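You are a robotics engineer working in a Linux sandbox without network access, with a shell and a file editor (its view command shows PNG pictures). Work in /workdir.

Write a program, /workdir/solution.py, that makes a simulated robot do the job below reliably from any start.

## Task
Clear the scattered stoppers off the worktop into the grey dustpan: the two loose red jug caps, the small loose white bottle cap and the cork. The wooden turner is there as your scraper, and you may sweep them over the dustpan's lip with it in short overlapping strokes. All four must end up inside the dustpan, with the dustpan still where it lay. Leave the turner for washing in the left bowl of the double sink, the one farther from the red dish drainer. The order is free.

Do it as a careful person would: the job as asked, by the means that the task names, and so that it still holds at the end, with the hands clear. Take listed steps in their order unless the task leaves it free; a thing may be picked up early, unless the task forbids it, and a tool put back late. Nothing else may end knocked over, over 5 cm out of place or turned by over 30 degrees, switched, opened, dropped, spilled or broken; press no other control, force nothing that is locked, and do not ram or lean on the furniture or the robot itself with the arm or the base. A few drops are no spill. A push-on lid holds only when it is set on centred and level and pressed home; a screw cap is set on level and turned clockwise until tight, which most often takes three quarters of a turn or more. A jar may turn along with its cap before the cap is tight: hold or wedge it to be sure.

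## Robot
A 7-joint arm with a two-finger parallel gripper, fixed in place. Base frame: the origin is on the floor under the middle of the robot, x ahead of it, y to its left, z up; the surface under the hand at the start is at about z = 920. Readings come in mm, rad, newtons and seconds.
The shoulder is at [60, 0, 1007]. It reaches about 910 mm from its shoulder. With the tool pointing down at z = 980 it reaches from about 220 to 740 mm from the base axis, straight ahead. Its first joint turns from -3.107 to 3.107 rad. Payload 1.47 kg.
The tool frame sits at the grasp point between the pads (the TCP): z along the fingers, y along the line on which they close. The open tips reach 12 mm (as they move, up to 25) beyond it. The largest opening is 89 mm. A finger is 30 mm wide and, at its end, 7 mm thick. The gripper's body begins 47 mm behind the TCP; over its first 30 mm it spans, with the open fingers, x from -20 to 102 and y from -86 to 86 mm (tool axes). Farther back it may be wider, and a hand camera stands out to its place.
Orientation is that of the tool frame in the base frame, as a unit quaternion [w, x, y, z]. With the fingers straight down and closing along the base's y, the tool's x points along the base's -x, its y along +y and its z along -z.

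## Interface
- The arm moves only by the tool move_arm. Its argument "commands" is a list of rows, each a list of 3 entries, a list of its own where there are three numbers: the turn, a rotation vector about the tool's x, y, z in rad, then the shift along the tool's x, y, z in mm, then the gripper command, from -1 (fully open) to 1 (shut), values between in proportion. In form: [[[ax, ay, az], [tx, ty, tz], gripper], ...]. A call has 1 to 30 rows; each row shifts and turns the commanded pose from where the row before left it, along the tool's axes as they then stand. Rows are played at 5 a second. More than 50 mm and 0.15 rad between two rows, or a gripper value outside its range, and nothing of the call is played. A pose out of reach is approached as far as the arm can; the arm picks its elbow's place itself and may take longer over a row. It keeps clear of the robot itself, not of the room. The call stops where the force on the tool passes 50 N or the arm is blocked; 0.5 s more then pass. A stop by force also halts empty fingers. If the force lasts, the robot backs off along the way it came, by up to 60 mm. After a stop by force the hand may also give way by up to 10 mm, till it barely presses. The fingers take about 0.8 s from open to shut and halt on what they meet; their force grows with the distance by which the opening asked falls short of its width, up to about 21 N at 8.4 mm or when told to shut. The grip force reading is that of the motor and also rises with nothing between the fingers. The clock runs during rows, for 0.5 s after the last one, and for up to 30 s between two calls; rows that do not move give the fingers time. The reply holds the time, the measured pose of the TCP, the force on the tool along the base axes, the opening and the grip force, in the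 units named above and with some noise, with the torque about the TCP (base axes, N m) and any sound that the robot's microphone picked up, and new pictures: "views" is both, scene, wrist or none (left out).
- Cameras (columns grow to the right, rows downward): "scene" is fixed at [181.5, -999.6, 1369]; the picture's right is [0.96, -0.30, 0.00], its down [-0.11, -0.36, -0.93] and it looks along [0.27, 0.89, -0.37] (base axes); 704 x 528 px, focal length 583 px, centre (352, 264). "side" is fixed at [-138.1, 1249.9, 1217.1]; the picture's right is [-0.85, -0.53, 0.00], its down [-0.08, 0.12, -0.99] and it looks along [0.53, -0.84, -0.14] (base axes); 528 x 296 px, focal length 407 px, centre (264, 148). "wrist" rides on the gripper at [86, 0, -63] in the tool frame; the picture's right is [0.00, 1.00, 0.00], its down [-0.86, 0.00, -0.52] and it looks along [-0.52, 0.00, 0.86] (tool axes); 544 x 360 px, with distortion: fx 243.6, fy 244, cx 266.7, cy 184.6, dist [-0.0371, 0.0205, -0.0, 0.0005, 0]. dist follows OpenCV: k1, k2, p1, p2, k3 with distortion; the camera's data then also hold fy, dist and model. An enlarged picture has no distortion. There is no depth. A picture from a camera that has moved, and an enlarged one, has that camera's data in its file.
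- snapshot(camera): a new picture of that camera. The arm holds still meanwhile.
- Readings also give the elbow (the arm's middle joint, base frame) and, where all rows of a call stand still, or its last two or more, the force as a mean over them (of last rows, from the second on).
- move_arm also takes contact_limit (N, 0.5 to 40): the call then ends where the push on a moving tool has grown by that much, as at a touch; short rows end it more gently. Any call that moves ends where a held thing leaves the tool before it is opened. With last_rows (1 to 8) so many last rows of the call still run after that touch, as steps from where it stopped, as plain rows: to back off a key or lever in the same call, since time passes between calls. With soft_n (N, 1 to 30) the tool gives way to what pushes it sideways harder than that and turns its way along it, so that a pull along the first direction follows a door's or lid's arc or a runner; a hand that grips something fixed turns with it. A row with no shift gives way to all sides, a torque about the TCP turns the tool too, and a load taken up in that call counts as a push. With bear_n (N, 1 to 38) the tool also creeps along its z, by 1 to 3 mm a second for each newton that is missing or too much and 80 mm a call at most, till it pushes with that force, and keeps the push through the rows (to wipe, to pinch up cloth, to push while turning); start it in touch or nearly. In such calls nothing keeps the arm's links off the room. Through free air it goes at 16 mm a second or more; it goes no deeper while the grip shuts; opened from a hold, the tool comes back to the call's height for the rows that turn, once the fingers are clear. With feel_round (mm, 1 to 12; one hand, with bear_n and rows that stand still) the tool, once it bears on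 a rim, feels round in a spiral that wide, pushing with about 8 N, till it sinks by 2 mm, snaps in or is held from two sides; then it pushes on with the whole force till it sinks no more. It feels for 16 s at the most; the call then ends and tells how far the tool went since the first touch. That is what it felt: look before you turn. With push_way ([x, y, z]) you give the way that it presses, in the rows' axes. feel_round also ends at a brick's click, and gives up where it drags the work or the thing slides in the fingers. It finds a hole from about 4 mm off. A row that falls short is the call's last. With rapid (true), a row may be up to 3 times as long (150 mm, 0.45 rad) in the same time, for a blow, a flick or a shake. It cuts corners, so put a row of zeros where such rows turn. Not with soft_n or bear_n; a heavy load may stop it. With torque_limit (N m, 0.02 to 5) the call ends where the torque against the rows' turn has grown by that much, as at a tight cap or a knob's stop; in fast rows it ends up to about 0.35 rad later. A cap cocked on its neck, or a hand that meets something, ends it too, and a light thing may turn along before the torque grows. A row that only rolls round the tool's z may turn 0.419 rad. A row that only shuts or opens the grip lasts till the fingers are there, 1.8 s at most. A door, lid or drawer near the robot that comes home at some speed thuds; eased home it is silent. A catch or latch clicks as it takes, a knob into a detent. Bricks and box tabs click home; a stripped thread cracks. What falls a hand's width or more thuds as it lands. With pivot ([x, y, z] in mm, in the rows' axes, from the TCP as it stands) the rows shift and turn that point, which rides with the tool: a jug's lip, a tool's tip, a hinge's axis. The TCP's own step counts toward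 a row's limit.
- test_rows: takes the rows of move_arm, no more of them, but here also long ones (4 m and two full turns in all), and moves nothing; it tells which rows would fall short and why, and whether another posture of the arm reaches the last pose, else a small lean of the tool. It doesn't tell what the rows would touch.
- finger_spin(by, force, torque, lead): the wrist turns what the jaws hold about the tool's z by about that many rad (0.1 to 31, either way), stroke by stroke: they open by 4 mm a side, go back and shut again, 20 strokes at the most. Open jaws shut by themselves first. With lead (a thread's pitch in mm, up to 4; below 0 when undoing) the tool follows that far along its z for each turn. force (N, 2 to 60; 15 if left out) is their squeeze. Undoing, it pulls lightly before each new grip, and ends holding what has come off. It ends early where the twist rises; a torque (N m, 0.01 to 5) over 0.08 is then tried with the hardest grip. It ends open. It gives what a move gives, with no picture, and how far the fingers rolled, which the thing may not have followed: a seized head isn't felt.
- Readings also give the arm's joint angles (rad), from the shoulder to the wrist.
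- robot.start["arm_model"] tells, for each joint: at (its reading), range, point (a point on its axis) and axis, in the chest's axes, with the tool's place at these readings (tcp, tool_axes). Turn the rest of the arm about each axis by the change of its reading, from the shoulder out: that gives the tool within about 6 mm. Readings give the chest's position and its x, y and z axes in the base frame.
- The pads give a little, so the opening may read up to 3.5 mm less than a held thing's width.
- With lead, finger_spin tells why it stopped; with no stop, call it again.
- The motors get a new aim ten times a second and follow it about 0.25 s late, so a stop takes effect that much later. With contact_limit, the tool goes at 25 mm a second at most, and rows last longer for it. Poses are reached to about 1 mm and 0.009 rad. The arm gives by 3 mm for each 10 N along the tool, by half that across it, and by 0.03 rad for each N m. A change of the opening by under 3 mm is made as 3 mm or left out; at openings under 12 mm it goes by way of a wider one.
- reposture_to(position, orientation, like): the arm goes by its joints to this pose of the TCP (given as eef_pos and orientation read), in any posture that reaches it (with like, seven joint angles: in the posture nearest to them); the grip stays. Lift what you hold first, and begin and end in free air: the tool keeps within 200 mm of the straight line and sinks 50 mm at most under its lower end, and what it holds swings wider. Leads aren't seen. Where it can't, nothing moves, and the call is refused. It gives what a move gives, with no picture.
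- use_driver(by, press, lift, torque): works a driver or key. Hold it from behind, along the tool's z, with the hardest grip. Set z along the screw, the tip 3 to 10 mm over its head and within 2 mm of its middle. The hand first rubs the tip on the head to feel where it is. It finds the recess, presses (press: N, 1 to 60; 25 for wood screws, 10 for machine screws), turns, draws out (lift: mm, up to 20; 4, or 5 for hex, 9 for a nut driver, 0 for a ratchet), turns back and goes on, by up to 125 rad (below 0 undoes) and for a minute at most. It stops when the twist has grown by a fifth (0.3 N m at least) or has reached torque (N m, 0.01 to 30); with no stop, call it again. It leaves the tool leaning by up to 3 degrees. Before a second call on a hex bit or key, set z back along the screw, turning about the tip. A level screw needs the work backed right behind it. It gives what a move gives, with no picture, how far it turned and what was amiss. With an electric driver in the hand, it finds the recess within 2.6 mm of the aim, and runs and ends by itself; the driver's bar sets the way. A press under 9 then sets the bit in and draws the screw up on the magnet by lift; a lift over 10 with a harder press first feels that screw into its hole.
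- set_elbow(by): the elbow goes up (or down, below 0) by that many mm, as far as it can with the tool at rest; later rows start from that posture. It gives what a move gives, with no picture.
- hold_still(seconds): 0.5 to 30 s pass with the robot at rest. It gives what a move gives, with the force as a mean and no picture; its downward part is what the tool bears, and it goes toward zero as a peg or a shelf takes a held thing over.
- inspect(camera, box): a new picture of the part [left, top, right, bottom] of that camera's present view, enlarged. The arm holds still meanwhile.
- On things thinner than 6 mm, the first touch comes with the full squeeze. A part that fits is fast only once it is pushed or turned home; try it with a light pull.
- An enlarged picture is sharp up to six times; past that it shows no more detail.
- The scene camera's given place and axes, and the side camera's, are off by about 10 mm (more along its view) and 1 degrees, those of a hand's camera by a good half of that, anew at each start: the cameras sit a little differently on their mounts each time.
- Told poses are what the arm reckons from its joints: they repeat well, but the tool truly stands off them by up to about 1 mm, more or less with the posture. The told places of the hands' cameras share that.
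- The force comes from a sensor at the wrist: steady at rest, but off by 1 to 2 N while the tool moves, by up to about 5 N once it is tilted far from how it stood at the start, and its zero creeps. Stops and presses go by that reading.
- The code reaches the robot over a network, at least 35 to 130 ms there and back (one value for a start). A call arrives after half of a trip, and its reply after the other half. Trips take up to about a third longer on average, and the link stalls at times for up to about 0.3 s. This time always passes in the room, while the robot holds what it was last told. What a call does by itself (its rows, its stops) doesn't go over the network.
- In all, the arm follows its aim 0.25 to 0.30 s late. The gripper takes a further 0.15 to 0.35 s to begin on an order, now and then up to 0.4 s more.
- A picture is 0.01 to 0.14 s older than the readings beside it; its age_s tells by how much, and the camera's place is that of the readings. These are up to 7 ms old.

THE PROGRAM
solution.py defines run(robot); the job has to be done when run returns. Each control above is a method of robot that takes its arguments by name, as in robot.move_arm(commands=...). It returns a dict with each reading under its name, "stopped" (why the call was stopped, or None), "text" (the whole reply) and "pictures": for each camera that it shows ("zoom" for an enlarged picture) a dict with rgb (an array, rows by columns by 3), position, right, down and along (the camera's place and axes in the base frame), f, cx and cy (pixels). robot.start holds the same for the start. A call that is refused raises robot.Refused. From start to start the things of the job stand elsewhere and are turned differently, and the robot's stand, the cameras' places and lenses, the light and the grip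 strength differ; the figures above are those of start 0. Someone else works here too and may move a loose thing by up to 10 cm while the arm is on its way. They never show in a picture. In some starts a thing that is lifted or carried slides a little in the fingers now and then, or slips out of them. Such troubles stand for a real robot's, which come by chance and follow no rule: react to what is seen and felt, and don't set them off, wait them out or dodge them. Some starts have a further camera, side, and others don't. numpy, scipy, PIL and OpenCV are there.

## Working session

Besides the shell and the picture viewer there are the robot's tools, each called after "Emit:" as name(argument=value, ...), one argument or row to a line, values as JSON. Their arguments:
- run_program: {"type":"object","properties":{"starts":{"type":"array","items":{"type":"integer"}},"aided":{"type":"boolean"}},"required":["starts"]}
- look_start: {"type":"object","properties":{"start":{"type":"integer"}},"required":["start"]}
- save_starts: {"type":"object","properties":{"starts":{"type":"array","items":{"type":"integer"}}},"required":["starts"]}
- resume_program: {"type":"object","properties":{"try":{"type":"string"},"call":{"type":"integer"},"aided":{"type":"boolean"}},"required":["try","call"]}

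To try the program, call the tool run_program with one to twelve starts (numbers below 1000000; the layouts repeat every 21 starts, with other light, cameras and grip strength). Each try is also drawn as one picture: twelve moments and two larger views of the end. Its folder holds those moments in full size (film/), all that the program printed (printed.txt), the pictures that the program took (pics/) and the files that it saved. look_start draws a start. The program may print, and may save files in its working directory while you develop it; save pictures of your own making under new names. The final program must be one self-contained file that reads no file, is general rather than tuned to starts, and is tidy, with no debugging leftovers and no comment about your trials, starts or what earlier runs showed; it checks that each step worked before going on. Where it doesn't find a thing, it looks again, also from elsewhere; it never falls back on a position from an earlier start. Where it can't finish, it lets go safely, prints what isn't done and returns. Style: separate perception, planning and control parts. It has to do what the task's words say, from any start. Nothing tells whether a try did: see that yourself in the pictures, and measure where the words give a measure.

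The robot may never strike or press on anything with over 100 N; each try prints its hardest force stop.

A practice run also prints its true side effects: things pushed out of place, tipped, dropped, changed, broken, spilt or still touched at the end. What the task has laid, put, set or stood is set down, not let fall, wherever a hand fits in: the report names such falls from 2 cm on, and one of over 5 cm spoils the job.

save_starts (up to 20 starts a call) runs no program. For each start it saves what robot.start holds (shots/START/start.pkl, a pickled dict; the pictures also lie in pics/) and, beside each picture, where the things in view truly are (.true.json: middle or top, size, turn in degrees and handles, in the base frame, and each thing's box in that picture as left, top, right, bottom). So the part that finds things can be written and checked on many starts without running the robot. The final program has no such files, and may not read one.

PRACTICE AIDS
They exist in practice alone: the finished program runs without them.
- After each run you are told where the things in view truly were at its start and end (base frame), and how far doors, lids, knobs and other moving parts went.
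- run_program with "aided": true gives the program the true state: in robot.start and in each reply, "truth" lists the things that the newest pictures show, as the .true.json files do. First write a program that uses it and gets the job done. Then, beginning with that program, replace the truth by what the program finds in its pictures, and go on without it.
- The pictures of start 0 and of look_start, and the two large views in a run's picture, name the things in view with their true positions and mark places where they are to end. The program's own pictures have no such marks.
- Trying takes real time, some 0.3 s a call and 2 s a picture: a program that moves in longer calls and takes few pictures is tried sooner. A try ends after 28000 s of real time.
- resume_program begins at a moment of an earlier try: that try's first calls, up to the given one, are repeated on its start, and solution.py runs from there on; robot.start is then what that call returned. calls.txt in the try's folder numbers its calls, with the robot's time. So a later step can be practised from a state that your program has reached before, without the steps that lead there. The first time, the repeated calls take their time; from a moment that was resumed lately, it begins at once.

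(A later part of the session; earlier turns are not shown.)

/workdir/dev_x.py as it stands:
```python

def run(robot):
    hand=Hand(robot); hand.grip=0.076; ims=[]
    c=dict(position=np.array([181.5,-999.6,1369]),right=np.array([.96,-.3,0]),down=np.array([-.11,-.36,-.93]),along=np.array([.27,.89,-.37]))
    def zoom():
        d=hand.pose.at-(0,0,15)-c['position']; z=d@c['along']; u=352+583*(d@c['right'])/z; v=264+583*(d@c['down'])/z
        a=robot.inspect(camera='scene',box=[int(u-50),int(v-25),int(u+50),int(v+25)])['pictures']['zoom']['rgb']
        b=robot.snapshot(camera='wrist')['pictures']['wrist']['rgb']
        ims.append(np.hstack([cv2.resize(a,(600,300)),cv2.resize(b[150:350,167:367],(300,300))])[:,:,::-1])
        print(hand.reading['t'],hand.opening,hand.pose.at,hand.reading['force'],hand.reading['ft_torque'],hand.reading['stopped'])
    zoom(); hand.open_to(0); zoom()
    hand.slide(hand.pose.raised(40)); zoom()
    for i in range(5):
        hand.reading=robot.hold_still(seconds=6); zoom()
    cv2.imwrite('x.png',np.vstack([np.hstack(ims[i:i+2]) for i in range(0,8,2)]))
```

```bash
cd /workdir; ls; ls runs; wc -l src/*.py dev_tail.py dev_x.py; cat src/a_shapes.py src/b_perception.py
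```

```text
dev_survey.py
dev_tail.py
dev_x.py
ev.py
ev1.py
evp.py
kin.py
lay.py
mont.py
mounts.pkl
per.py
pics
runs
shots
showlog.py
solution.py
src
start0
summ.py
t1.py
t2.py
tools.py
v
003_start0
004_start0
005_start0
006_start0
007_start1
007_start10
007_start2
007_start3
007_start4
007_start5
007_start6
007_start7
007_start8
007_start9
008_start11
008_start12
008_start13
008_start14
008_start15
008_start16
008_start17
008_start18
008_start19
008_start20
009_start0
010_start21
010_start22
010_start23
010_start24
010_start25
010_start26
010_start27
010_start28
010_start29
010_start30
010_start31
011_start32
011_start33
011_start34
011_start35
011_start36
011_start37
011_start38
011_start39
011_start40
011_start41
012_start0
013_start0
  201 src/a_shapes.py
  376 src/b_perception.py
  286 src/c_planning.py
  282 src/d_control.py
   27 dev_tail.py
   15 dev_x.py
 1187 total
"""Clear the stoppers into the dustpan and leave the turner in the left sink bowl.

The dustpan may face any way, so each stopper is lifted and set down inside it.
Lengths are in mm and angles in rad.
"""
from dataclasses import dataclass, replace
from functools import cached_property
from itertools import combinations, islice, product
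from typing import Callable

import cv2
import numpy as np
from scipy import ndimage, optimize
from scipy.spatial import cKDTree
from scipy.spatial.transform import Rotation


class Setback(Exception):
    """A step did not work out and has to be thought over again."""


# ----------------------------------------------------------------------------
# Shapes of the hand and of the things
# ----------------------------------------------------------------------------

TOP = 920.0             # height of the worktop
WORKSPACE = (-300.0, -950.0), (1100.0, 1050.0)
BACK_STRIP = 545.0      # from the front edge to the things that stand along the wall
TALL = 300.0            # taken as the height of whatever else stands on the worktop
WIDE_OPEN = 88.8

# Colour channels: weights on (lightness, red over green, green over blue).
DARK = (-1.0, 0.0, 0.0)
RED = (0.0, 1.0, -1.0)
TAN = (0.0, 1.0, 1.0)
WHITE = (1.0, 0.0, -1.0)
BLUE = (0.0, -1.0, -1.0)
WOOD = (-0.5, 2.0, -1.0)


def tip_depth(opening, lean=0.0):
    """How far the fingers' lowest corner lies under the TCP; they swing on 55 mm links."""
    length = np.sqrt(55.0 ** 2 - (opening / 2 - 9.0) ** 2) - 29.8
    return length * np.cos(lean) + 15.0 * np.sin(lean)


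def hand_boxes(opening):
    """The hand as boxes [box, (low, high), xyz] in tool axes, fingers first."""
    gap, tip = opening / 2, tip_depth(opening)
    links = min(86.0, gap + 50)
    return np.array([
        [(-16, gap, -45), (16, gap + 14, tip)],
        [(-16, -gap - 14, -45), (16, -gap, tip)],
        [(-16, -gap - 28, tip - 70), (16, gap + 28, tip - 44)],
        [(-16, -links, -95), (16, links, tip - 62)],
        [(-27, -52, -90), (27, 52, -47)],
        [(-38, -52, -150), (38, 52, -90)],
        [(-56, -18, -127), (-30, 18, -80)],
        [(30, -18, -125), (110, 18, -47)],
        [(-40, -40, -300), (40, 40, -150)],
    ], float)


def corners(box):
    return np.array(list(product(*box.T)))


def spaced(a, b, step):
    """Points from a to b, at most step apart, both ends included."""
    a, b = np.array(a, float), np.array(b, float)
    return np.linspace(a, b, int(np.ceil(np.linalg.norm(b - a) / step)) + 1)


def edge(points, colour, contrast, foot=None, step=10.0):
    """Samples of a line of (x, y, z) points that has the thing on its left.

    A sample is: top point, foot point, outward normal, colour weights.  The
    foot is the height at which the outline shows when its wall faces the camera.
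    """
    samples = []
        line = spaced(a, b, step)
        normal = np.array([b[1] - a[1], a[0] - b[0], 0.0])
        normal /= np.linalg.norm(normal)
        for top in (line[1:] + line[:-1]) / 2:
            low = top if foot is None else (top[0], top[1], foot)
            samples.append([top, low, normal, np.divide(colour, contrast)])
    return np.array(samples)


def round_edge(top_radius, foot_radius, height, foot, colour, contrast):
    normals = [np.array([np.cos(a), np.sin(a), 0.0]) for a in np.arange(24) * np.pi / 12]
    return np.array([[n * top_radius + (0, 0, height), n * foot_radius + (0, 0, foot),
                      n, np.divide(colour, contrast)] for n in normals])


def rounded_box(half_x, half_y, radius):
    """Closed counter-clockwise outline that starts in the middle of its -y side."""
    points = [(0.0, -half_y, 0.0)]
    for quarter, (sx, sy) in enumerate([(1, -1), (1, 1), (-1, 1), (-1, -1)]):
        for a in (quarter - 1 + np.linspace(0, 1, 6)) * np.pi / 2:
            points.append((sx * (half_x - radius) + radius * np.cos(a),
                           sy * (half_y - radius) + radius * np.sin(a), 0.0))
    return np.array(points + points[:1])


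def wall(points, bottom=0.0, step=8.0):
    """Points that cover the upright wall under a line of (x, y, z) points."""
    return np.vstack([spaced(top, (top[0], top[1], bottom), 1.5 * step)
                      for a, b in zip(points, points[1:]) for top in spaced(a, b, step)])


@dataclass(eq=False)
class Shape:
    name: str
    outline: np.ndarray     # edge samples to fit in the pictures
    level: float            # height at which the outline is sought
    min_score: float
    solid: np.ndarray       # surface points to keep clear of
    width: float = 0.0      # between the fingers
    tint: Callable = lambda light, red, yellow: True
    is_round: bool = False
    blur: float = 3.0       # how far an edge may lie off the outline


def disc(name, radius, height, outline, level, min_score, tint):
    ring = [(radius * np.cos(a), radius * np.sin(a), height) for a in np.arange(13) * np.pi / 6]
    return Shape(name, outline, level, min_score, wall(ring), 2 * radius, tint, True, 2.0)


RED_CAP = disc("red cap", 22.3, 14, round_edge(22, 22, 14, 0, RED, 25), 9, 0.55,
               lambda light, red, yellow: red > 25 and yellow < 0.4 * red)
WHITE_CAP = disc("white cap", 16, 16, round_edge(15.5, 15.5, 16, 16, WHITE, 18), 16, 0.72,
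                 lambda light, red, yellow: light > 480 and abs(red) < 8 and abs(yellow) < 10)
CORK = disc("cork", 12, 30, round_edge(9.7, 12, 30, 0, TAN, 18), 15, 0.5,
            lambda light, red, yellow: light > 420 and yellow > 20 and 0.35 < red / yellow < 1)
STOPPERS = {RED_CAP: 2, WHITE_CAP: 1, CORK: 1}
PLUG = disc("sink plug", 35, 20, round_edge(35, 35, 5, 0, DARK, 40), 5, 0.6,
            lambda light, red, yellow: light < 450)

# The turner's x runs from its handle to its blade.
TURNER_RIM = [(x, y, 6) for x, y in [(-148, -9.5), (51, -7), (90, -34), (146, -34), (146, 34),
                                     (90, 34), (51, 7), (-148, 9.5), (-148, -9.5)]]
TURNER = Shape("turner", edge(TURNER_RIM, WOOD, 25, foot=0), 5, 0.55, wall(TURNER_RIM), 15.0)
TO_MOVE = {**STOPPERS, TURNER: 1}

# The dustpan's x runs from its handle to its dark lip.
PAN_RIM = [(158, 122, 4), (5, 122, 52), (-47, 122, 49), (-47, -122, 49), (5, -122, 52),
           (158, -122, 4)]
PAN_HANDLE = [(-47, 11, 52), (-171, 10, 58), (-171, -10, 58), (-47, -11, 52)]
PAN_LIP = [(124, -120, 3), (170, -120, 1), (170, 120, 1), (124, 120, 3), (124, -120, 3)]
PAN_FLOOR = (-44.0, 124.0, 119.0)   # back, front, half width
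DUSTPAN = Shape(
    "dustpan",
    np.vstack([edge(PAN_LIP, DARK, 35), edge(PAN_RIM, BLUE, 15, foot=0, step=16),
               edge(PAN_HANDLE, BLUE, 15, step=16)]),
    2, 0.5,
    np.vstack([wall(PAN_RIM), wall(np.add(PAN_HANDLE, (0, 0, 6)), bottom=40),
               spaced((-35, -118, 49), (-35, 118, 49), 8)]),
    tint=lambda light, red, yellow: light < 535 and abs(red) < 10 and -14 < yellow < 9)

# The left bowl's x runs from the worktop's front edge to the wall, and the
# other bowl lies on its -y side.
BOWL_FLOOR = TOP - 210.0
BOWL_RIM = rounded_box(192, 184, 85)
SINK_RIM = np.vstack([[(192, -480, 0)], BOWL_RIM[7:19], [(-192, -480, 0)]]) - (0, 0, 30)
TAP = [(265, -216, 190), (80, -70, 190), (104, -40, 190), (289, -186, 190)]
BOWL = Shape(
    "left sink bowl", edge(SINK_RIM, BLUE, 10, foot=0, step=16), -15, 0.45,
    np.vstack([wall(rounded_box(175, 165, 75) - (0, 0, 20), bottom=BOWL_FLOOR - TOP, step=12),
               wall(TAP, bottom=85, step=12)]),
    blur=8.0)


@dataclass(eq=False)
class Thing:
    shape: Shape
    xy: np.ndarray
    yaw: float = 0.0
    z: float = TOP          # of its underside
    score: float = 0.0
    checked: bool = False   # seen from close by

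    def axes(self):
        c, s = np.cos(self.yaw), np.sin(self.yaw)
        return np.array([[c, -s, 0.0], [s, c, 0.0], [0.0, 0.0, 1.0]])

    def world(self, points):
        return np.asarray(points, float) @ self.axes().T + (*self.xy, self.z)

    def local(self, xy):
        return (np.asarray(xy, float) - self.xy) @ self.axes()[:2, :2]



    def solid(self):
        return self.world(self.shape.solid)


def distance(a, b):
    return float(np.linalg.norm(a.xy - b.xy))


# ----------------------------------------------------------------------------
# Perception
# ----------------------------------------------------------------------------

def tool_frame(reading):
    w, x, y, z = reading["orientation"]
    return np.array(reading["eef_pos"], float), Rotation.from_quat([x, y, z, w]).as_matrix()


class View:
    """A picture of the hand camera, with its geometry and colour channels."""

    def __init__(self, picture, reading, mount, load=None):
        self.rgb = np.ascontiguousarray(picture["rgb"])
        self.told_place = np.array(picture["position"], float)
        self.told_axes = Rotation.from_matrix(np.column_stack(
            [picture["right"], picture["down"], picture["along"]])).as_matrix()
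        self.lens = np.array([[picture["f"], 0, picture["cx"]],
                              [0, picture.get("fy", picture["f"]), picture["cy"]], [0, 0, 1.0]])
        self.dist = np.array(picture.get("dist", np.zeros(5)), float)
        tcp, axes = tool_frame(reading)
        parts = [corners(box + [[-3], [3]]) for box in hand_boxes(reading["gripper_width"])[:3]]
        self.in_front = [part @ axes.T + tcp for part in parts + ([] if load is None else [load])]
        red, green, blue = cv2.split(100 * np.log(self.rgb.astype(np.float32) + 12))
        self.colour = cv2.merge([(red + green + blue) / 3, red - green, green - blue])
        self.remount(mount)
        self.mask_hand()

    def remount(self, mount):
        """Correct the told pose by a turn (0:3) and a shift (3:6) in camera axes."""
        self.axes = self.told_axes @ Rotation.from_rotvec(mount[:3]).as_matrix()
        self.place = self.told_place + self.told_axes @ mount[3:]

    def mask_hand(self):
        self.unhidden = np.full(self.rgb.shape[:2], 255, np.uint8)
        for part in self.in_front:
            cv2.fillConvexPoly(self.unhidden, cv2.convexHull(self.pixels(part).astype(np.int32)), 0)

    def pixels(self, points):
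        local = (points - self.place) @ self.axes
        x, y = (np.clip(local[..., i] / np.maximum(local[..., 2], 1.0), -3, 3) for i in (0, 1))
        k1, k2, p1, p2, k3 = self.dist
        r2 = x * x + y * y
        gain = 1 + r2 * (k1 + r2 * (k2 + r2 * k3))
        u = x * gain + 2 * p1 * x * y + p2 * (r2 + 2 * x * x)
        v = y * gain + 2 * p2 * x * y + p1 * (r2 + 2 * y * y)
        return np.stack([self.lens[0, 0] * u + self.lens[0, 2],
                         self.lens[1, 1] * v + self.lens[1, 2]], -1).astype(np.float32)

    def rays(self, pixels):
        flat = cv2.undistortPoints(np.reshape(pixels, (-1, 1, 2)), self.lens, self.dist)
        return np.c_[flat.reshape(-1, 2), np.ones(len(flat))]

    def cast(self, rays, z):
        """Where rays in camera axes meet a level plane."""
        way = rays @ self.axes.T
        return self.place[:2] + way[:, :2] * ((z - self.place[2]) / way[:, 2:])

    def sample(self, points):
        """Colours at a 2-D array of points, and which of them are in sight."""
        pixels = self.pixels(points)
        return (cv2.remap(self.colour, pixels, None, cv2.INTER_LINEAR),
                cv2.remap(self.unhidden, pixels, None, cv2.INTER_LINEAR) == 255)


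def match_worktop(views):
    """Rays to the same specks of the worktop: (view, rays, view, rays) for each pair."""
    sift, matcher = cv2.SIFT_create(1200, contrastThreshold=0.015), cv2.BFMatcher()
    found = []
    for view in views:
        keys, marks = sift.detectAndCompute(cv2.cvtColor(view.rgb, cv2.COLOR_RGB2GRAY), view.unhidden)
        if len(keys) >= 30:
            rays = view.rays([key.pt for key in keys])
            found.append((view, rays, marks, view.cast(rays, TOP).astype(np.float32)))
    pairs = []
    for (view_a, rays_a, marks_a, xy_a), (view_b, rays_b, marks_b, xy_b) in combinations(found, 2):
        near = np.hypot(*(xy_a[:, None, i] - xy_b[None, :, i] for i in (0, 1))) < 35
        best_two = matcher.knnMatch(marks_a, marks_b, 2, mask=near.astype(np.uint8))
        good = [m[0] for m in best_two if len(m) == 2 and m[0].distance < min(0.7 * m[1].distance, 250)]
        if len(good) < 12:
            continue
        a, b = np.array([(m.queryIdx, m.trainIdx) for m in good]).T
        agree = cv2.estimateAffine2D(xy_a[a], xy_b[b], ransacReprojThreshold=1.5)[1].ravel() > 0
        if agree.sum() >= 12:
            some = np.flatnonzero(agree)[::1 + agree.sum() // 60]
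            pairs.append((view_a, rays_a[a[some]], view_b, rays_b[b[some]]))
    return pairs


def calibrate(views):
    """Find how the camera sits on its mount, so that the views agree on the worktop."""
    pairs = match_worktop(views)
    usual = np.array([0.01, 0.01, 0.01, 5.0, 5.0, 5.0])

    def misfit(mount):
        for view in views:
            view.remount(mount)
        return np.concatenate([mount / usual] + [(a.cast(rays_a, TOP) - b.cast(rays_b, TOP)).ravel()
                                                 for a, rays_a, b, rays_b in pairs])

    mount = optimize.least_squares(misfit, np.zeros(6), loss="soft_l1", x_scale=usual).x
    for view in views:
        view.remount(mount)
        view.mask_hand()
    return mount


class Grid:
    """A level raster; columns run along x and rows along y."""

    def __init__(self, low, high, step):
        self.low, self.step = np.array(low, float), step
        self.xy = np.dstack(np.meshgrid(*(np.arange(a, b, step) for a, b in zip(low, high))))

    def look(self, view, z):
        return view.sample(np.dstack([self.xy, np.full(self.xy.shape[:2], z)]))

    def under(self, points):
        cells = np.round((points[:, :2] - self.low) / self.step).astype(np.int32)
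        return cv2.fillConvexPoly(np.zeros(self.xy.shape[:2], np.uint8), cv2.convexHull(cells), 1) > 0

    def grown(self, mask, by):
        size = 2 * int(round(abs(by) / self.step)) + 1
        change = cv2.dilate if by > 0 else cv2.erode
        return change(mask.astype(np.uint8), cv2.getStructuringElement(cv2.MORPH_ELLIPSE, (size, size))) > 0

    def patches(self, mask, radius):
        """The parts of the mask that have room for a disc."""
        return self.grown(self.grown(mask, -radius), radius)


def outline_score(thing, views, share=0.75):
    """Mean contrast (-1 to 1) across the thing's outline; less if under that share of it shows."""
    top, foot, normal, colour = thing.shape.outline.transpose(1, 0, 2)
    top, foot, normal = thing.world(top), thing.world(foot), normal @ thing.axes().T
    offsets = thing.shape.blur * np.array([0.6, 1.3, 2.4, -0.6, -1.3, -2.4])[:, None, None]
    total, seen = 0.0, 0
    for view in views:
        facing = ((view.place - top) * normal).sum(1, keepdims=True) > 0
        values, ok = view.sample(np.where(facing, foot, top) + offsets * normal)
        ok = ok.all(0)
        if ok.mean() > 0.25:
            values = (values * colour).sum(2)[:, ok]
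            total += np.tanh(values[3:] - values[:3]).mean(0).sum()
            seen += ok.sum()
    return total / max(seen, share * len(top))


def refine(thing, views, share=0.75):
    """The thing, moved to where its outline fits the views best."""
    reach = np.abs(thing.shape.outline[:, 0]).max()
    count = 2 if thing.shape.is_round else 3
    views = [view for view in views if outline_score(thing, [view]) != 0]

    def moved(by):
        return replace(thing, xy=thing.xy + by[:2], yaw=thing.yaw + by[2:].sum() / reach)

    fit = optimize.minimize(
        lambda by: -outline_score(moved(by), views, share), np.zeros(count), method="Nelder-Mead",
        options={"initial_simplex": 2 * thing.shape.blur * np.eye(count + 1, count, -1),
                 "xatol": 0.3, "fatol": 0.01})
    return replace(moved(fit.x), score=-fit.fun)


def edge_field(colour, blur, views, grid, z):
    """The mean over the views of the colour's slope along x and y, levelled off at 1."""
    total, seen = 0.0, 0.0
    for view in views:
        values, ok = grid.look(view, z)
        ok = grid.grown(ok, -2 * blur)
        smooth = cv2.GaussianBlur(values @ colour.astype(np.float32), (0, 0), blur / grid.step)
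        slope = np.array(np.gradient(smooth, grid.step / (3 * blur)))[::-1]
        total, seen = total + ok * slope / np.sqrt(1 + (slope ** 2).sum(0)), seen + ok
    return (total / np.maximum(seen, 1)).astype(np.float32)


def edge_votes(shape, views, grid, z):
    """For each cell, how well a flat outline there fits the colour edges, and at which yaw."""
    parts = [(shape.outline[(shape.outline[:, 3] == colour).all(1)],
              edge_field(colour, shape.blur, views, grid, z))
             for colour in np.unique(shape.outline[:, 3], axis=0)]
    half = int(np.linalg.norm(shape.outline[:, 0, :2], axis=1).max() / grid.step) + 2
    best, best_yaw = np.full(grid.xy.shape[:2], -np.inf), np.zeros(grid.xy.shape[:2])
    for yaw in np.radians(np.arange(-180, 180, 4)):
        axes, votes = Thing(shape, np.zeros(2), yaw).axes(), 0.0
        for outline, field in parts:
            columns, rows = np.round(outline[:, 0] @ axes.T / grid.step + half).astype(int).T[:2]
            for slope, inward in zip(field, -(outline[:, 2] @ axes.T).T):
                kernel = np.zeros((2 * half + 1, 2 * half + 1), np.float32)
                np.add.at(kernel, (rows, columns), inward)
                votes = votes + cv2.filter2D(slope, -1, kernel, borderType=cv2.BORDER_CONSTANT)
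        best_yaw[votes > best] = yaw
        best = np.maximum(best, votes)
    return best, best_yaw


def spot_votes(shape, views, grid, z):
    """For each cell, how much a spot of the shape's size and colour stands out there."""
    radius = shape.width / 2 / grid.step
    ring = np.round((1.3 * radius + 4 / grid.step) * shape.outline[::3, 2, :2]).astype(int)
    total, seen = 0.0, 0.0
    for view in views:
        values, ok = grid.look(view, z)
        ok = grid.grown(ok, -shape.width / 2)
        spot = cv2.GaussianBlur(values @ shape.outline[0, 3].astype(np.float32), (0, 0), 0.35 * radius)
        around = np.sort([np.roll(spot, shift, (0, 1)) for shift in ring], axis=0)[-2]
        total, seen = total + ok * np.tanh(np.maximum(spot - around, 0) / 2), seen + ok
    return total / np.maximum(seen, 1.0), np.zeros(grid.xy.shape[:2])


def has_own_colour(thing, views):
    """Whether the middle of the thing has the tint of its kind in a view that shows it."""
    middle = thing.world(thing.shape.outline[:, 0] * (0.4, 0.4, 0.0) + (0, 0, thing.shape.level))[None]
    return any(ok.mean() > 0.5 and thing.shape.tint(*np.median(values[ok], axis=0))
               for values, ok in (view.sample(middle) for view in views))


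def find(shape, views, area, allowed, z=TOP):
    """Things of that shape which the views show in the area (two corners), the best first."""
    grid = Grid(*area, min(6.0, 1.3 * shape.blur))
    votes, yaws = (spot_votes if shape.is_round else edge_votes)(shape, views, grid, z + shape.level)
    peaks = (votes == ndimage.maximum_filter(votes, int(24 / grid.step))) & (votes > 0.2 * votes.max())
    order = np.argsort(-votes[peaks])
    guesses = (Thing(shape, xy, yaw, z) for xy, yaw in zip(grid.xy[peaks][order], yaws[peaks][order]))
    likely = (guess for guess in guesses if allowed(guess) and has_own_colour(guess, views))
    fits = (refine(guess, views) for guess in islice(likely, 8))
    return distinct(sorted((fit for fit in fits if fit.score >= shape.min_score), key=lambda fit: -fit.score))


def distinct(things):
    """The things, less those that overlap an earlier one."""
    kept = []
    for thing in things:
        if all(distance(thing, other) > (20 if thing.shape.is_round else 200) for other in kept):
            kept.append(thing)
    return kept


def find_front(views, bowl):
    """The bowl's x of the worktop's front edge, where it gets dark toward the robot."""
    x, y = np.meshgrid(np.arange(bowl.local((0, 0))[0] + 100, -200, 2.0), np.arange(-300, 900, 10.0))
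    points = bowl.world(np.dstack([x, y, np.zeros_like(x)]))
    rise = 0.0
    for view in views:
        values, ok = view.sample(points)
        step = np.tanh((values[:, 4:, 0] - values[:, :-4, 0]) / 50)
        rise = rise + (step * (ok[:, 4:] & ok[:, :-4])).sum(0)
    return x[0, 2 + np.argmax(rise)]


def off_colour(views, grid, worktop):
    """Cells of the worktop whose hue is not the stone's, in the mean over the views."""
    total, seen = np.zeros(worktop.shape), np.zeros(worktop.shape)
    for view in views:
        values, ok = grid.look(view, TOP)
        ok = grid.grown(ok, -8) & worktop
        if ok.sum() > 300:
            hue = cv2.GaussianBlur(values[..., 2] - 1.6 * values[..., 1], (0, 0), 1.0)
            total, seen = total + ok * np.clip(hue - np.median(hue[ok]), -40, 40), seen + ok
    hue = total / np.maximum(seen, 1)
    return grid.patches(hue > 13, 12) | grid.patches(hue < -16, 45)


def in_plain_view(thing, view):
    steep = np.linalg.norm(view.place[:2] - thing.xy) < 0.6 * (view.place[2] - thing.z)
    return steep and view.sample(thing.world(thing.shape.solid * (1.4, 1.4, 1.0))[None])[1].all()


class Scene:
    """Where the things are.  For each shape all sightings are kept, the surest first."""

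    def __init__(self):
        self.bowl, self.front = None, 0.0
        self.sightings = {shape: [] for shape in (DUSTPAN, *TO_MOVE, PLUG)}
        self.clutter = np.zeros((0, 3))

    @property
    def pan(self):
        return next(iter(self.sightings[DUSTPAN]), None)

    def note(self, shape, things):
        merged = distinct(things + self.sightings[shape])
        self.sightings[shape] = sorted(merged, key=lambda thing: (thing.checked, thing.score), reverse=True)

    def forget(self, thing):
        self.sightings[thing.shape] = [other for other in self.sightings[thing.shape] if other is not thing]

    def depth(self, xy):
        return self.bowl.local(xy)[..., 0] - self.front

    def over_sink(self, xy):
        x, y = np.moveaxis(self.bowl.local(xy), -1, 0)
        return (np.abs(x) < 185) & (-600 < y) & (y < 175)

    def on_worktop(self, thing):
        return -15 < self.depth(thing.xy) < BACK_STRIP + 15 and not self.over_sink(thing.xy)

    def in_bowl(self, thing):
        return thing.z == BOWL_FLOOR and np.all(np.abs(self.bowl.local(thing.xy)) < 160)

    def in_pan(self, thing):
        (x, y), (back, front, side) = self.pan.local(thing.xy), PAN_FLOOR
        return back < x < front - thing.shape.width / 2 and abs(y) < side

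    def is_cleared(self, thing):
        return self.in_bowl(thing) if thing.shape is TURNER else self.pan is not None and self.in_pan(thing)

    def things(self):
        return [thing for shape, count in TO_MOVE.items() for thing in self.sightings[shape][:count]]

    def waiting(self):
        """The things that are still to be moved and have a known place to go to."""
        return [thing for thing in self.things()
                if not self.is_cleared(thing) and (thing.shape is TURNER or self.pan is not None)]

    def undone(self):
        """The shape of each thing that is not known to be where it belongs."""
        cleared = [thing.shape for thing in self.things() if self.is_cleared(thing)]
        return [shape for shape, count in TO_MOVE.items() for _ in range(count - cleared.count(shape))]

    def obstacles(self, but=None):
        things = [thing for known in self.sightings.values() for thing in known if thing is not but]
        return np.vstack([self.clutter] + [thing.solid() for thing in [self.bowl, *things] if thing])

    def survey(self, views):
        """Take in views of the whole worktop."""
        if self.bowl is None:
            bowls = find(BOWL, views, WORKSPACE, lambda bowl: bowl.local((0, 0))[0] < -250)
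            if not bowls:
                raise Setback("the sink was not seen")
            self.bowl, self.front = bowls[0], find_front(views, bowls[0])
        for shape in (DUSTPAN, *TO_MOVE):
            found = find(shape, views, WORKSPACE, self.on_worktop)
            if found and not shape.is_round:
                found, self.sightings[shape] = found[:1], []
            self.note(shape, found)
        overhead = sorted(views, key=lambda view: np.linalg.norm(view.place[:2] - self.bowl.xy))[:2]
        for shape in (TURNER, PLUG):
            self.note(shape, find(shape, overhead, (self.bowl.xy - 350, self.bowl.xy + 350),
                                  self.in_bowl, BOWL_FLOOR)[:1])
        self.map_clutter(views)

    def map_clutter(self, views):
        """Fence off the strip along the wall and whatever else stands on the worktop."""
        grid = Grid(*WORKSPACE, 4.0)
        depth, taken = self.depth(grid.xy), np.zeros(grid.xy.shape[:2], bool)
        for thing in self.things() + self.sightings[DUSTPAN][:1]:
            taken |= grid.under(thing.solid())
        standing = off_colour(views, grid, (depth > 25) & (depth < BACK_STRIP + 100) & ~self.over_sink(grid.xy))
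        blocked = grid.grown(standing & ~taken, 22) | (depth > BACK_STRIP) & ~grid.grown(taken, 30)
        fence = grid.xy[blocked & ~grid.grown(blocked, -4)]
        fence = fence[np.unique(np.round(fence / 14), axis=0, return_index=True)[1]]
        self.clutter = np.array([(x, y, z) for x, y in fence for z in np.arange(TOP, TOP + TALL + 1, 20)])

    def review(self, view, subject):
        """Take in a close view of the subject and the stoppers by it; gives the subject as now seen."""
        area = subject.xy - 160, subject.xy + 160
        twins = [thing for thing in self.sightings[subject.shape] if thing is not subject]
        self.forget(subject)
        if not subject.shape.is_round:
            seen = [refine(subject, [view], share=0.4)]
            if seen[0].score < subject.shape.min_score:
                seen = find(subject.shape, [view], (subject.xy - 320, subject.xy + 320),
                            lambda thing: distance(thing, subject) < 160, subject.z)[:1]
            self.note(subject.shape, [replace(thing, checked=True) for thing in seen])
        for shape in STOPPERS if subject.z == TOP else ():
            for thing in self.sightings[shape]:
                if distance(thing, subject) < 130 and in_plain_view(thing, view):
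                    self.forget(thing)
            self.note(shape, [replace(thing, checked=True) for thing in find(shape, [view], area, self.on_worktop)])
        seen = [thing for thing in self.sightings[subject.shape] if all(distance(thing, twin) > 20 for twin in twins)]
        if not seen:
            raise Setback(f"the {subject.shape.name} is not where it was expected")
        return min(seen, key=lambda thing: distance(thing, subject))
```

```bash
cd /workdir; cat src/c_planning.py
```

```text
# ----------------------------------------------------------------------------
# Planning
# ----------------------------------------------------------------------------

AMPLE = 16.0            # leeway that is worth no further search
LEAST = 3.0             # leeway below which a thing is not taken or put
WAY_MARGIN = 28.0       # room wanted on the way between two places
LOOK_HEIGHT = 105.0
CARRY_HEIGHT = 40.0
LAST_STRETCH = 12.0     # the last part of a descent, which is upright and slow
TIP_GAP = 0.5           # between the shut fingertips and what the held thing lay on
TAKE_SPARE = 26.0       # by this the jaws are wider than a thing that they go round
RELEASE_SPARE = 14.0
MAST = (-106.0, 155.0)  # the post on the robot's stand
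PAN_SLOTS = np.array([(16, -57), (16, 57), (64, -38), (64, 38)])


def wrapped(angle):
    return (angle + np.pi) % (2 * np.pi) - np.pi


def direction(angle):
    return np.array([np.cos(angle), np.sin(angle), 0.0])


@dataclass(eq=False)
class Pose:
    """The fingers close along a level line and lean forward, toward the heading."""
    at: np.ndarray
    heading: float
    lean: float

    @cached_property
    def axes(self):
        return Rotation.from_euler("ZYX", [self.heading, -self.lean, np.pi]).as_matrix()

    def raised(self, by):
        return replace(self, at=self.at + (0, 0, by))

    def backed(self, by):
        return replace(self, at=self.at - by * self.axes[:, 2])


def pose_of(at, axes):
    return Pose(at, np.arctan2(axes[0, 1], -axes[1, 1]), np.arctan2(axes[2, 0], -axes[2, 2]))


class Arm:
    """The arm's geometry.  Its third joint is kept at zero, so the elbow stays on top."""
    FREE = [0, 1, 3, 4, 5, 6]

    def __init__(self, start):
        model = start["arm_model"]
        chest, turn = np.array(start["chest position"]), np.array(start["chest axes"])
        self.zero, self.limits = np.array(model["at"]), np.array(model["range"]) + (0.1, -0.1)
        self.limits[1, 0] = -0.75       # keeps the upper arm from leaning far back
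        self.points, self.tcp = model["point"] @ turn + chest, model["tcp"] @ turn + chest
        self.ways = model["axis"] @ turn
        self.ways /= np.linalg.norm(self.ways, axis=1, keepdims=True)
        self.tool = Rotation.from_matrix((model["tool_axes"] @ turn).T).as_matrix()
        self.shoulder, elbow, wrist = self.points[[1, 3, 5]]
        self.length = np.linalg.norm(elbow - self.shoulder) + np.linalg.norm(wrist - elbow)
        offset = (self.tcp - wrist) @ self.tool
        self.wrist_back, self.wrist_aside = offset[2], np.hypot(*offset[:2])

    def forward(self, joints):
        """The TCP, the tool's axes, and a point and the axis of each joint."""
        turn, shift, points, ways = np.eye(3), np.zeros(3), [], []
        steps = Rotation.from_rotvec(self.ways * (joints - self.zero)[:, None]).as_matrix()
        for step, point, way in zip(steps, self.points, self.ways):
            points.append(turn @ point + shift)
            ways.append(turn @ way)
            turn, shift = turn @ step, shift + turn @ (point - step @ point)
        return turn @ self.tcp + shift, turn @ self.tool, np.array(points), np.array(ways)

    @staticmethod
    def links(points):
        """The middle line of the arm, from the points of its joints."""
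        return np.linspace(points[[1, 3, 5]], points[[3, 5, 6]], 8).reshape(-1, 3)

    def solve(self, pose):
        """Joint angles for the pose, or None."""
        bearing = self.bearing(pose.at)
        aside = wrapped(bearing - pose.heading)
        joints = np.array([bearing, 0.2, 0, 1.4, 0, 1.2 - pose.lean * np.cos(aside), aside])
        for _ in range(40):
            at, axes, points, ways = self.forward(joints)
            error = np.r_[(pose.at - at) / 300, Rotation.from_matrix(pose.axes @ axes.T).as_rotvec()]
            if np.abs(error).max() < 1e-3:
                within = np.all((self.limits[:, 0] < joints) & (joints < self.limits[:, 1]))
                off_mast = np.linalg.norm(self.links(points)[:, :2] - MAST, axis=1).min() > 138
                return joints if within and off_mast else None
            slope = np.vstack([np.cross(ways, at - points).T / 300, ways.T])[:, self.FREE]
            step = slope.T @ np.linalg.solve(slope @ slope.T + 1e-3 * np.eye(6), error)
            joints[self.FREE] += step * min(1.0, 0.4 / np.abs(step).max())
        return None

    def slack(self, pose):
        """How much farther the arm could stretch at the pose."""
        x, y, z = (pose.at - self.shoulder) @ pose.axes
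        return self.length - np.hypot(np.hypot(x, y) - self.wrist_aside, z - self.wrist_back)

    def bearing(self, point):
        return np.arctan2(point[1] - self.shoulder[1], point[0] - self.shoulder[0])

    def around(self, bearing, radius, height):
        """A point by its place round the shoulder and its height over the worktop."""
        return np.array([*self.shoulder[:2], TOP + height]) + radius * direction(bearing)

    def drawn_in(self, pose, radius, height):
        """The pose, brought within that radius and up to that height."""
        radius = min(radius, np.linalg.norm(pose.at[:2] - self.shoulder[:2]))
        return replace(pose, at=self.around(self.bearing(pose.at), radius, max(height, pose.at[2] - TOP)))

    def high_pose(self, bearing, radius=480.0, lean=30.0):
        return Pose(self.around(bearing, radius, TALL + 60), bearing, np.radians(lean))


def survey_poses(arm, count, start):
    """High poses on an arc over the worktop, from its nearer end; they differ with the count."""
    bearings = np.radians(np.linspace(-69, 96, 11) - (0, 8, 4, 12)[count % 4])
    stands = [(500, 45), (440, 22)] if count % 2 == 0 else [(520, 42), (470, 30)]
    poses = [arm.high_pose(bearing, *stands[(index + count // 2) % 2]) for index, bearing in enumerate(bearings)]
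    return poses if arm.bearing(start.at) < bearings.mean() else poses[::-1]


@dataclass(eq=False)
class Hold:
    """How the hand sits on a thing."""
    lean: float
    turn: float         # the hand's heading less the thing's yaw
    along: float = 0.0  # where on the thing's x it is pinched

    def pose(self, thing):
        heading = thing.yaw + self.turn
        at = thing.world((self.along, 0, tip_depth(thing.shape.width, self.lean) + TIP_GAP))
        return Pose(at - 10 * np.sin(self.lean) * direction(heading), heading, self.lean)

    def load(self, thing):
        """The thing's surface in tool axes."""
        pose = self.pose(thing)
        return (thing.solid() - pose.at) @ pose.axes


@dataclass(eq=False)
class Approach:
    """The way down to where a thing lies or is to lie."""
    thing: Thing
    hold: Hold
    hover: Pose
    above: Pose
    end: Pose
    leeway: float = -np.inf


class Planner:
    """Plans for the scene as it stands, apart from the thing in hand."""

    def __init__(self, arm, scene, thing=None, whim=0.0):
        self.arm, self.scene, self.whim = arm, scene, whim
        self.points = scene.obstacles(but=thing)
        self.tree = cKDTree(self.points)

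    def clearance(self, at, axes, opening, load=None):
        local = (self.points[self.tree.query_ball_point(at - 130 * axes[:, 2], 215)] - at) @ axes
        boxes = hand_boxes(opening)
        outside = np.maximum(boxes[:, :1] - local, local - boxes[:, 1:]).clip(0)
        gap = np.linalg.norm(outside, axis=2).min(initial=WAY_MARGIN)
        if load is not None:
            gap = min(gap, self.tree.query(load @ axes.T + at, distance_upper_bound=WAY_MARGIN)[0].min())
        return gap

    def approach(self, thing, hold, height):
        """Its hover is that far back from the worktop, or as far as the arm reaches."""
        end = hold.pose(thing)
        above = end.raised(TOP - thing.z + LAST_STRETCH)
        hovers = [above.backed(back) for back in np.arange(height, CARRY_HEIGHT - 11, -15)]
        hover = next((pose for pose in hovers if self.arm.slack(pose) > AMPLE), hovers[-1])
        return Approach(thing, hold, hover, above, end)

    def leeway(self, approach, spare, loaded):
        """The least of the room round the hand and the arm's spare reach, along the approach."""
        thing, hover, above, end = approach.thing, approach.hover, approach.above, approach.end
        least = min(self.arm.slack(hover), self.arm.slack(end))
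        opening, load = thing.shape.width + spare, approach.hold.load(thing) if loaded else None
        for at, width in [(end.at, opening), (above.at, opening), ((above.at + hover.at) / 2, opening),
                          (hover.at, WIDE_OPEN)]:
            if least > 0:
                least = min(least, self.clearance(at, end.axes, width, load))
        return least

    def best(self, options, height, spare, loaded):
        """The approach with the most leeway for its cost, of the (cost, thing, hold) options."""
        chosen, merit = None, -np.inf
        jittered = [(cost + np.random.uniform(0, self.whim), *rest) for cost, *rest in options]
        for cost, thing, hold in sorted(jittered, key=lambda option: option[0]):
            if AMPLE - cost <= merit:
                break
            approach = self.approach(thing, hold, height)
            approach.leeway = min(AMPLE, self.leeway(approach, spare, loaded))
            if (approach.leeway >= LEAST and approach.leeway - cost > merit
                    and all(self.arm.solve(pose) is not None for pose in (approach.hover, approach.end))):
                chosen, merit = approach, approach.leeway - cost
        return chosen

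    def holds(self, thing):
        """Groups of (cost, thing, hold), the plainest first; a group's holds suit the same places."""
        ahead = self.arm.bearing(thing.xy) - thing.yaw
        if thing.shape.is_round:
            return [[(2 * abs(aside), thing, Hold(lean, ahead + aside)) for aside in np.radians(range(-105, 106, 15))]
                    for lean in np.radians([0, 10, 20, 25, 30, 35, 40])]
        turns = (0, np.pi) if np.cos(ahead) > 0 else (np.pi, 0)
        return [[(0.0, thing, Hold(lean, turn, along))]
                for lean, along, turn in product(np.radians([0, 15, 30]), (28, 42, 10, -10), turns)]

    def pan_spots(self, thing):
        """Free spots on the pan's floor as (cost, xy); those that leave room for the rest cost least."""
        others = [other for other in self.scene.things() if other.shape.is_round and other is not thing]
        for spot in product(range(-8, 77, 12), range(-76, 77, 19)):
            xy = self.scene.pan.world((*spot, 0))[:2]
            if all(np.linalg.norm(xy - other.xy) > (thing.shape.width + other.shape.width) / 2 + 6 for other in others):
                yield 0.15 * np.linalg.norm(PAN_SLOTS - spot, axis=1).min() + 0.02 * spot[0], xy

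    def places(self, thing, hold):
        """Where the held thing may be left, as (cost, thing, hold)."""
        if thing.shape.is_round:
            spots, z, asides, plain = self.pan_spots(thing), TOP, np.radians(range(-80, 81, 20)), 0.0
        else:
            spots = [(0.03 * np.hypot(*spot), self.scene.bowl.world((*spot, 0))[:2])
                     for spot in product(range(-60, 41, 20), repeat=2)]
            z, asides = BOWL_FLOOR, np.radians(range(-165, 166, 15))
            plain = wrapped(thing.yaw + hold.turn - self.arm.bearing(thing.xy))
        return [(cost + 1.5 * abs(aside - plain), Thing(thing.shape, xy, self.arm.bearing(xy) + aside - hold.turn, z), hold)
                for (cost, xy), aside in product(spots, asides)]

    def put(self, thing, hold):
        height = LOOK_HEIGHT if thing.shape.is_round else CARRY_HEIGHT + 5
        return self.best(self.places(thing, hold), height, RELEASE_SPARE, loaded=True)

    def take(self, thing):
        """How to take the thing, such that it can also be put down level where it belongs."""
        chosen, most = None, -np.inf
        for holds in self.holds(thing):
            take = self.best(holds, LOOK_HEIGHT, TAKE_SPARE, loaded=False)
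            put = take and take.leeway > most + 1 and self.put(thing, take.hold)
            if put and min(take.leeway, put.leeway) > most + 1:
                chosen, most = take, min(take.leeway, put.leeway)
            if most > AMPLE - 4:
                break
        return chosen

    def overlook(self, thing):
        """A pose from which the hand camera has the thing and its surroundings in view."""
        poses = [Pose(np.array([*thing.xy, TOP]), self.arm.bearing(thing.xy), lean).backed(back)
                 for back, lean in product((210, 160, 260), np.radians([30, 40, 20, 10, 0]))]
        return next((pose for pose in poses if self.arm.slack(pose) > 8 and self.arm.solve(pose) is not None
                     and self.clearance(pose.at, pose.axes, WIDE_OPEN) > AMPLE), None)

    def crowding(self, start, goal, opening, load):
        """How much room is lacking along a straight move in joint space."""
        total = 0.0
        for joints in np.linspace(start, goal, 2 + int(np.abs(goal - start).max() / 0.03))[1:]:
            at, axes, points, _ = self.arm.forward(joints)
            gap = min(self.clearance(at, axes, opening, load), at[2] - 35 - TOP,
                      self.tree.query(self.arm.links(points), distance_upper_bound=100)[0].min() - 60)
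            total += max(WAY_MARGIN - gap, 0) ** 3
        return total

    def route(self, joints, goal, opening, load):
        """Joint angles to pass through to the goal: straight if there is room, else higher or closer in."""
        start, last = pose_of(*self.arm.forward(joints)[:2]), self.arm.solve(goal)
        if last is None:
            raise Setback("a pose is out of reach")
        detours = [[self.arm.solve(self.arm.drawn_in(pose, radius, height)) for pose in (start, goal)]
                   for height, radius in product((75, 120, 180, TALL + 60), (900, 600, 520, 440))]
        chosen, least = None, np.inf
        for index, detour in enumerate([[]] + [d for d in detours if all(via is not None for via in d)]):
            way, cost = [joints, *detour, last], 150.0 * index
            if cost >= least:
                break
            cost += sum(self.crowding(a, b, opening, load) for a, b in zip(way, way[1:]))
            if cost < least:
                chosen, least = way[1:], cost
        return chosen
```

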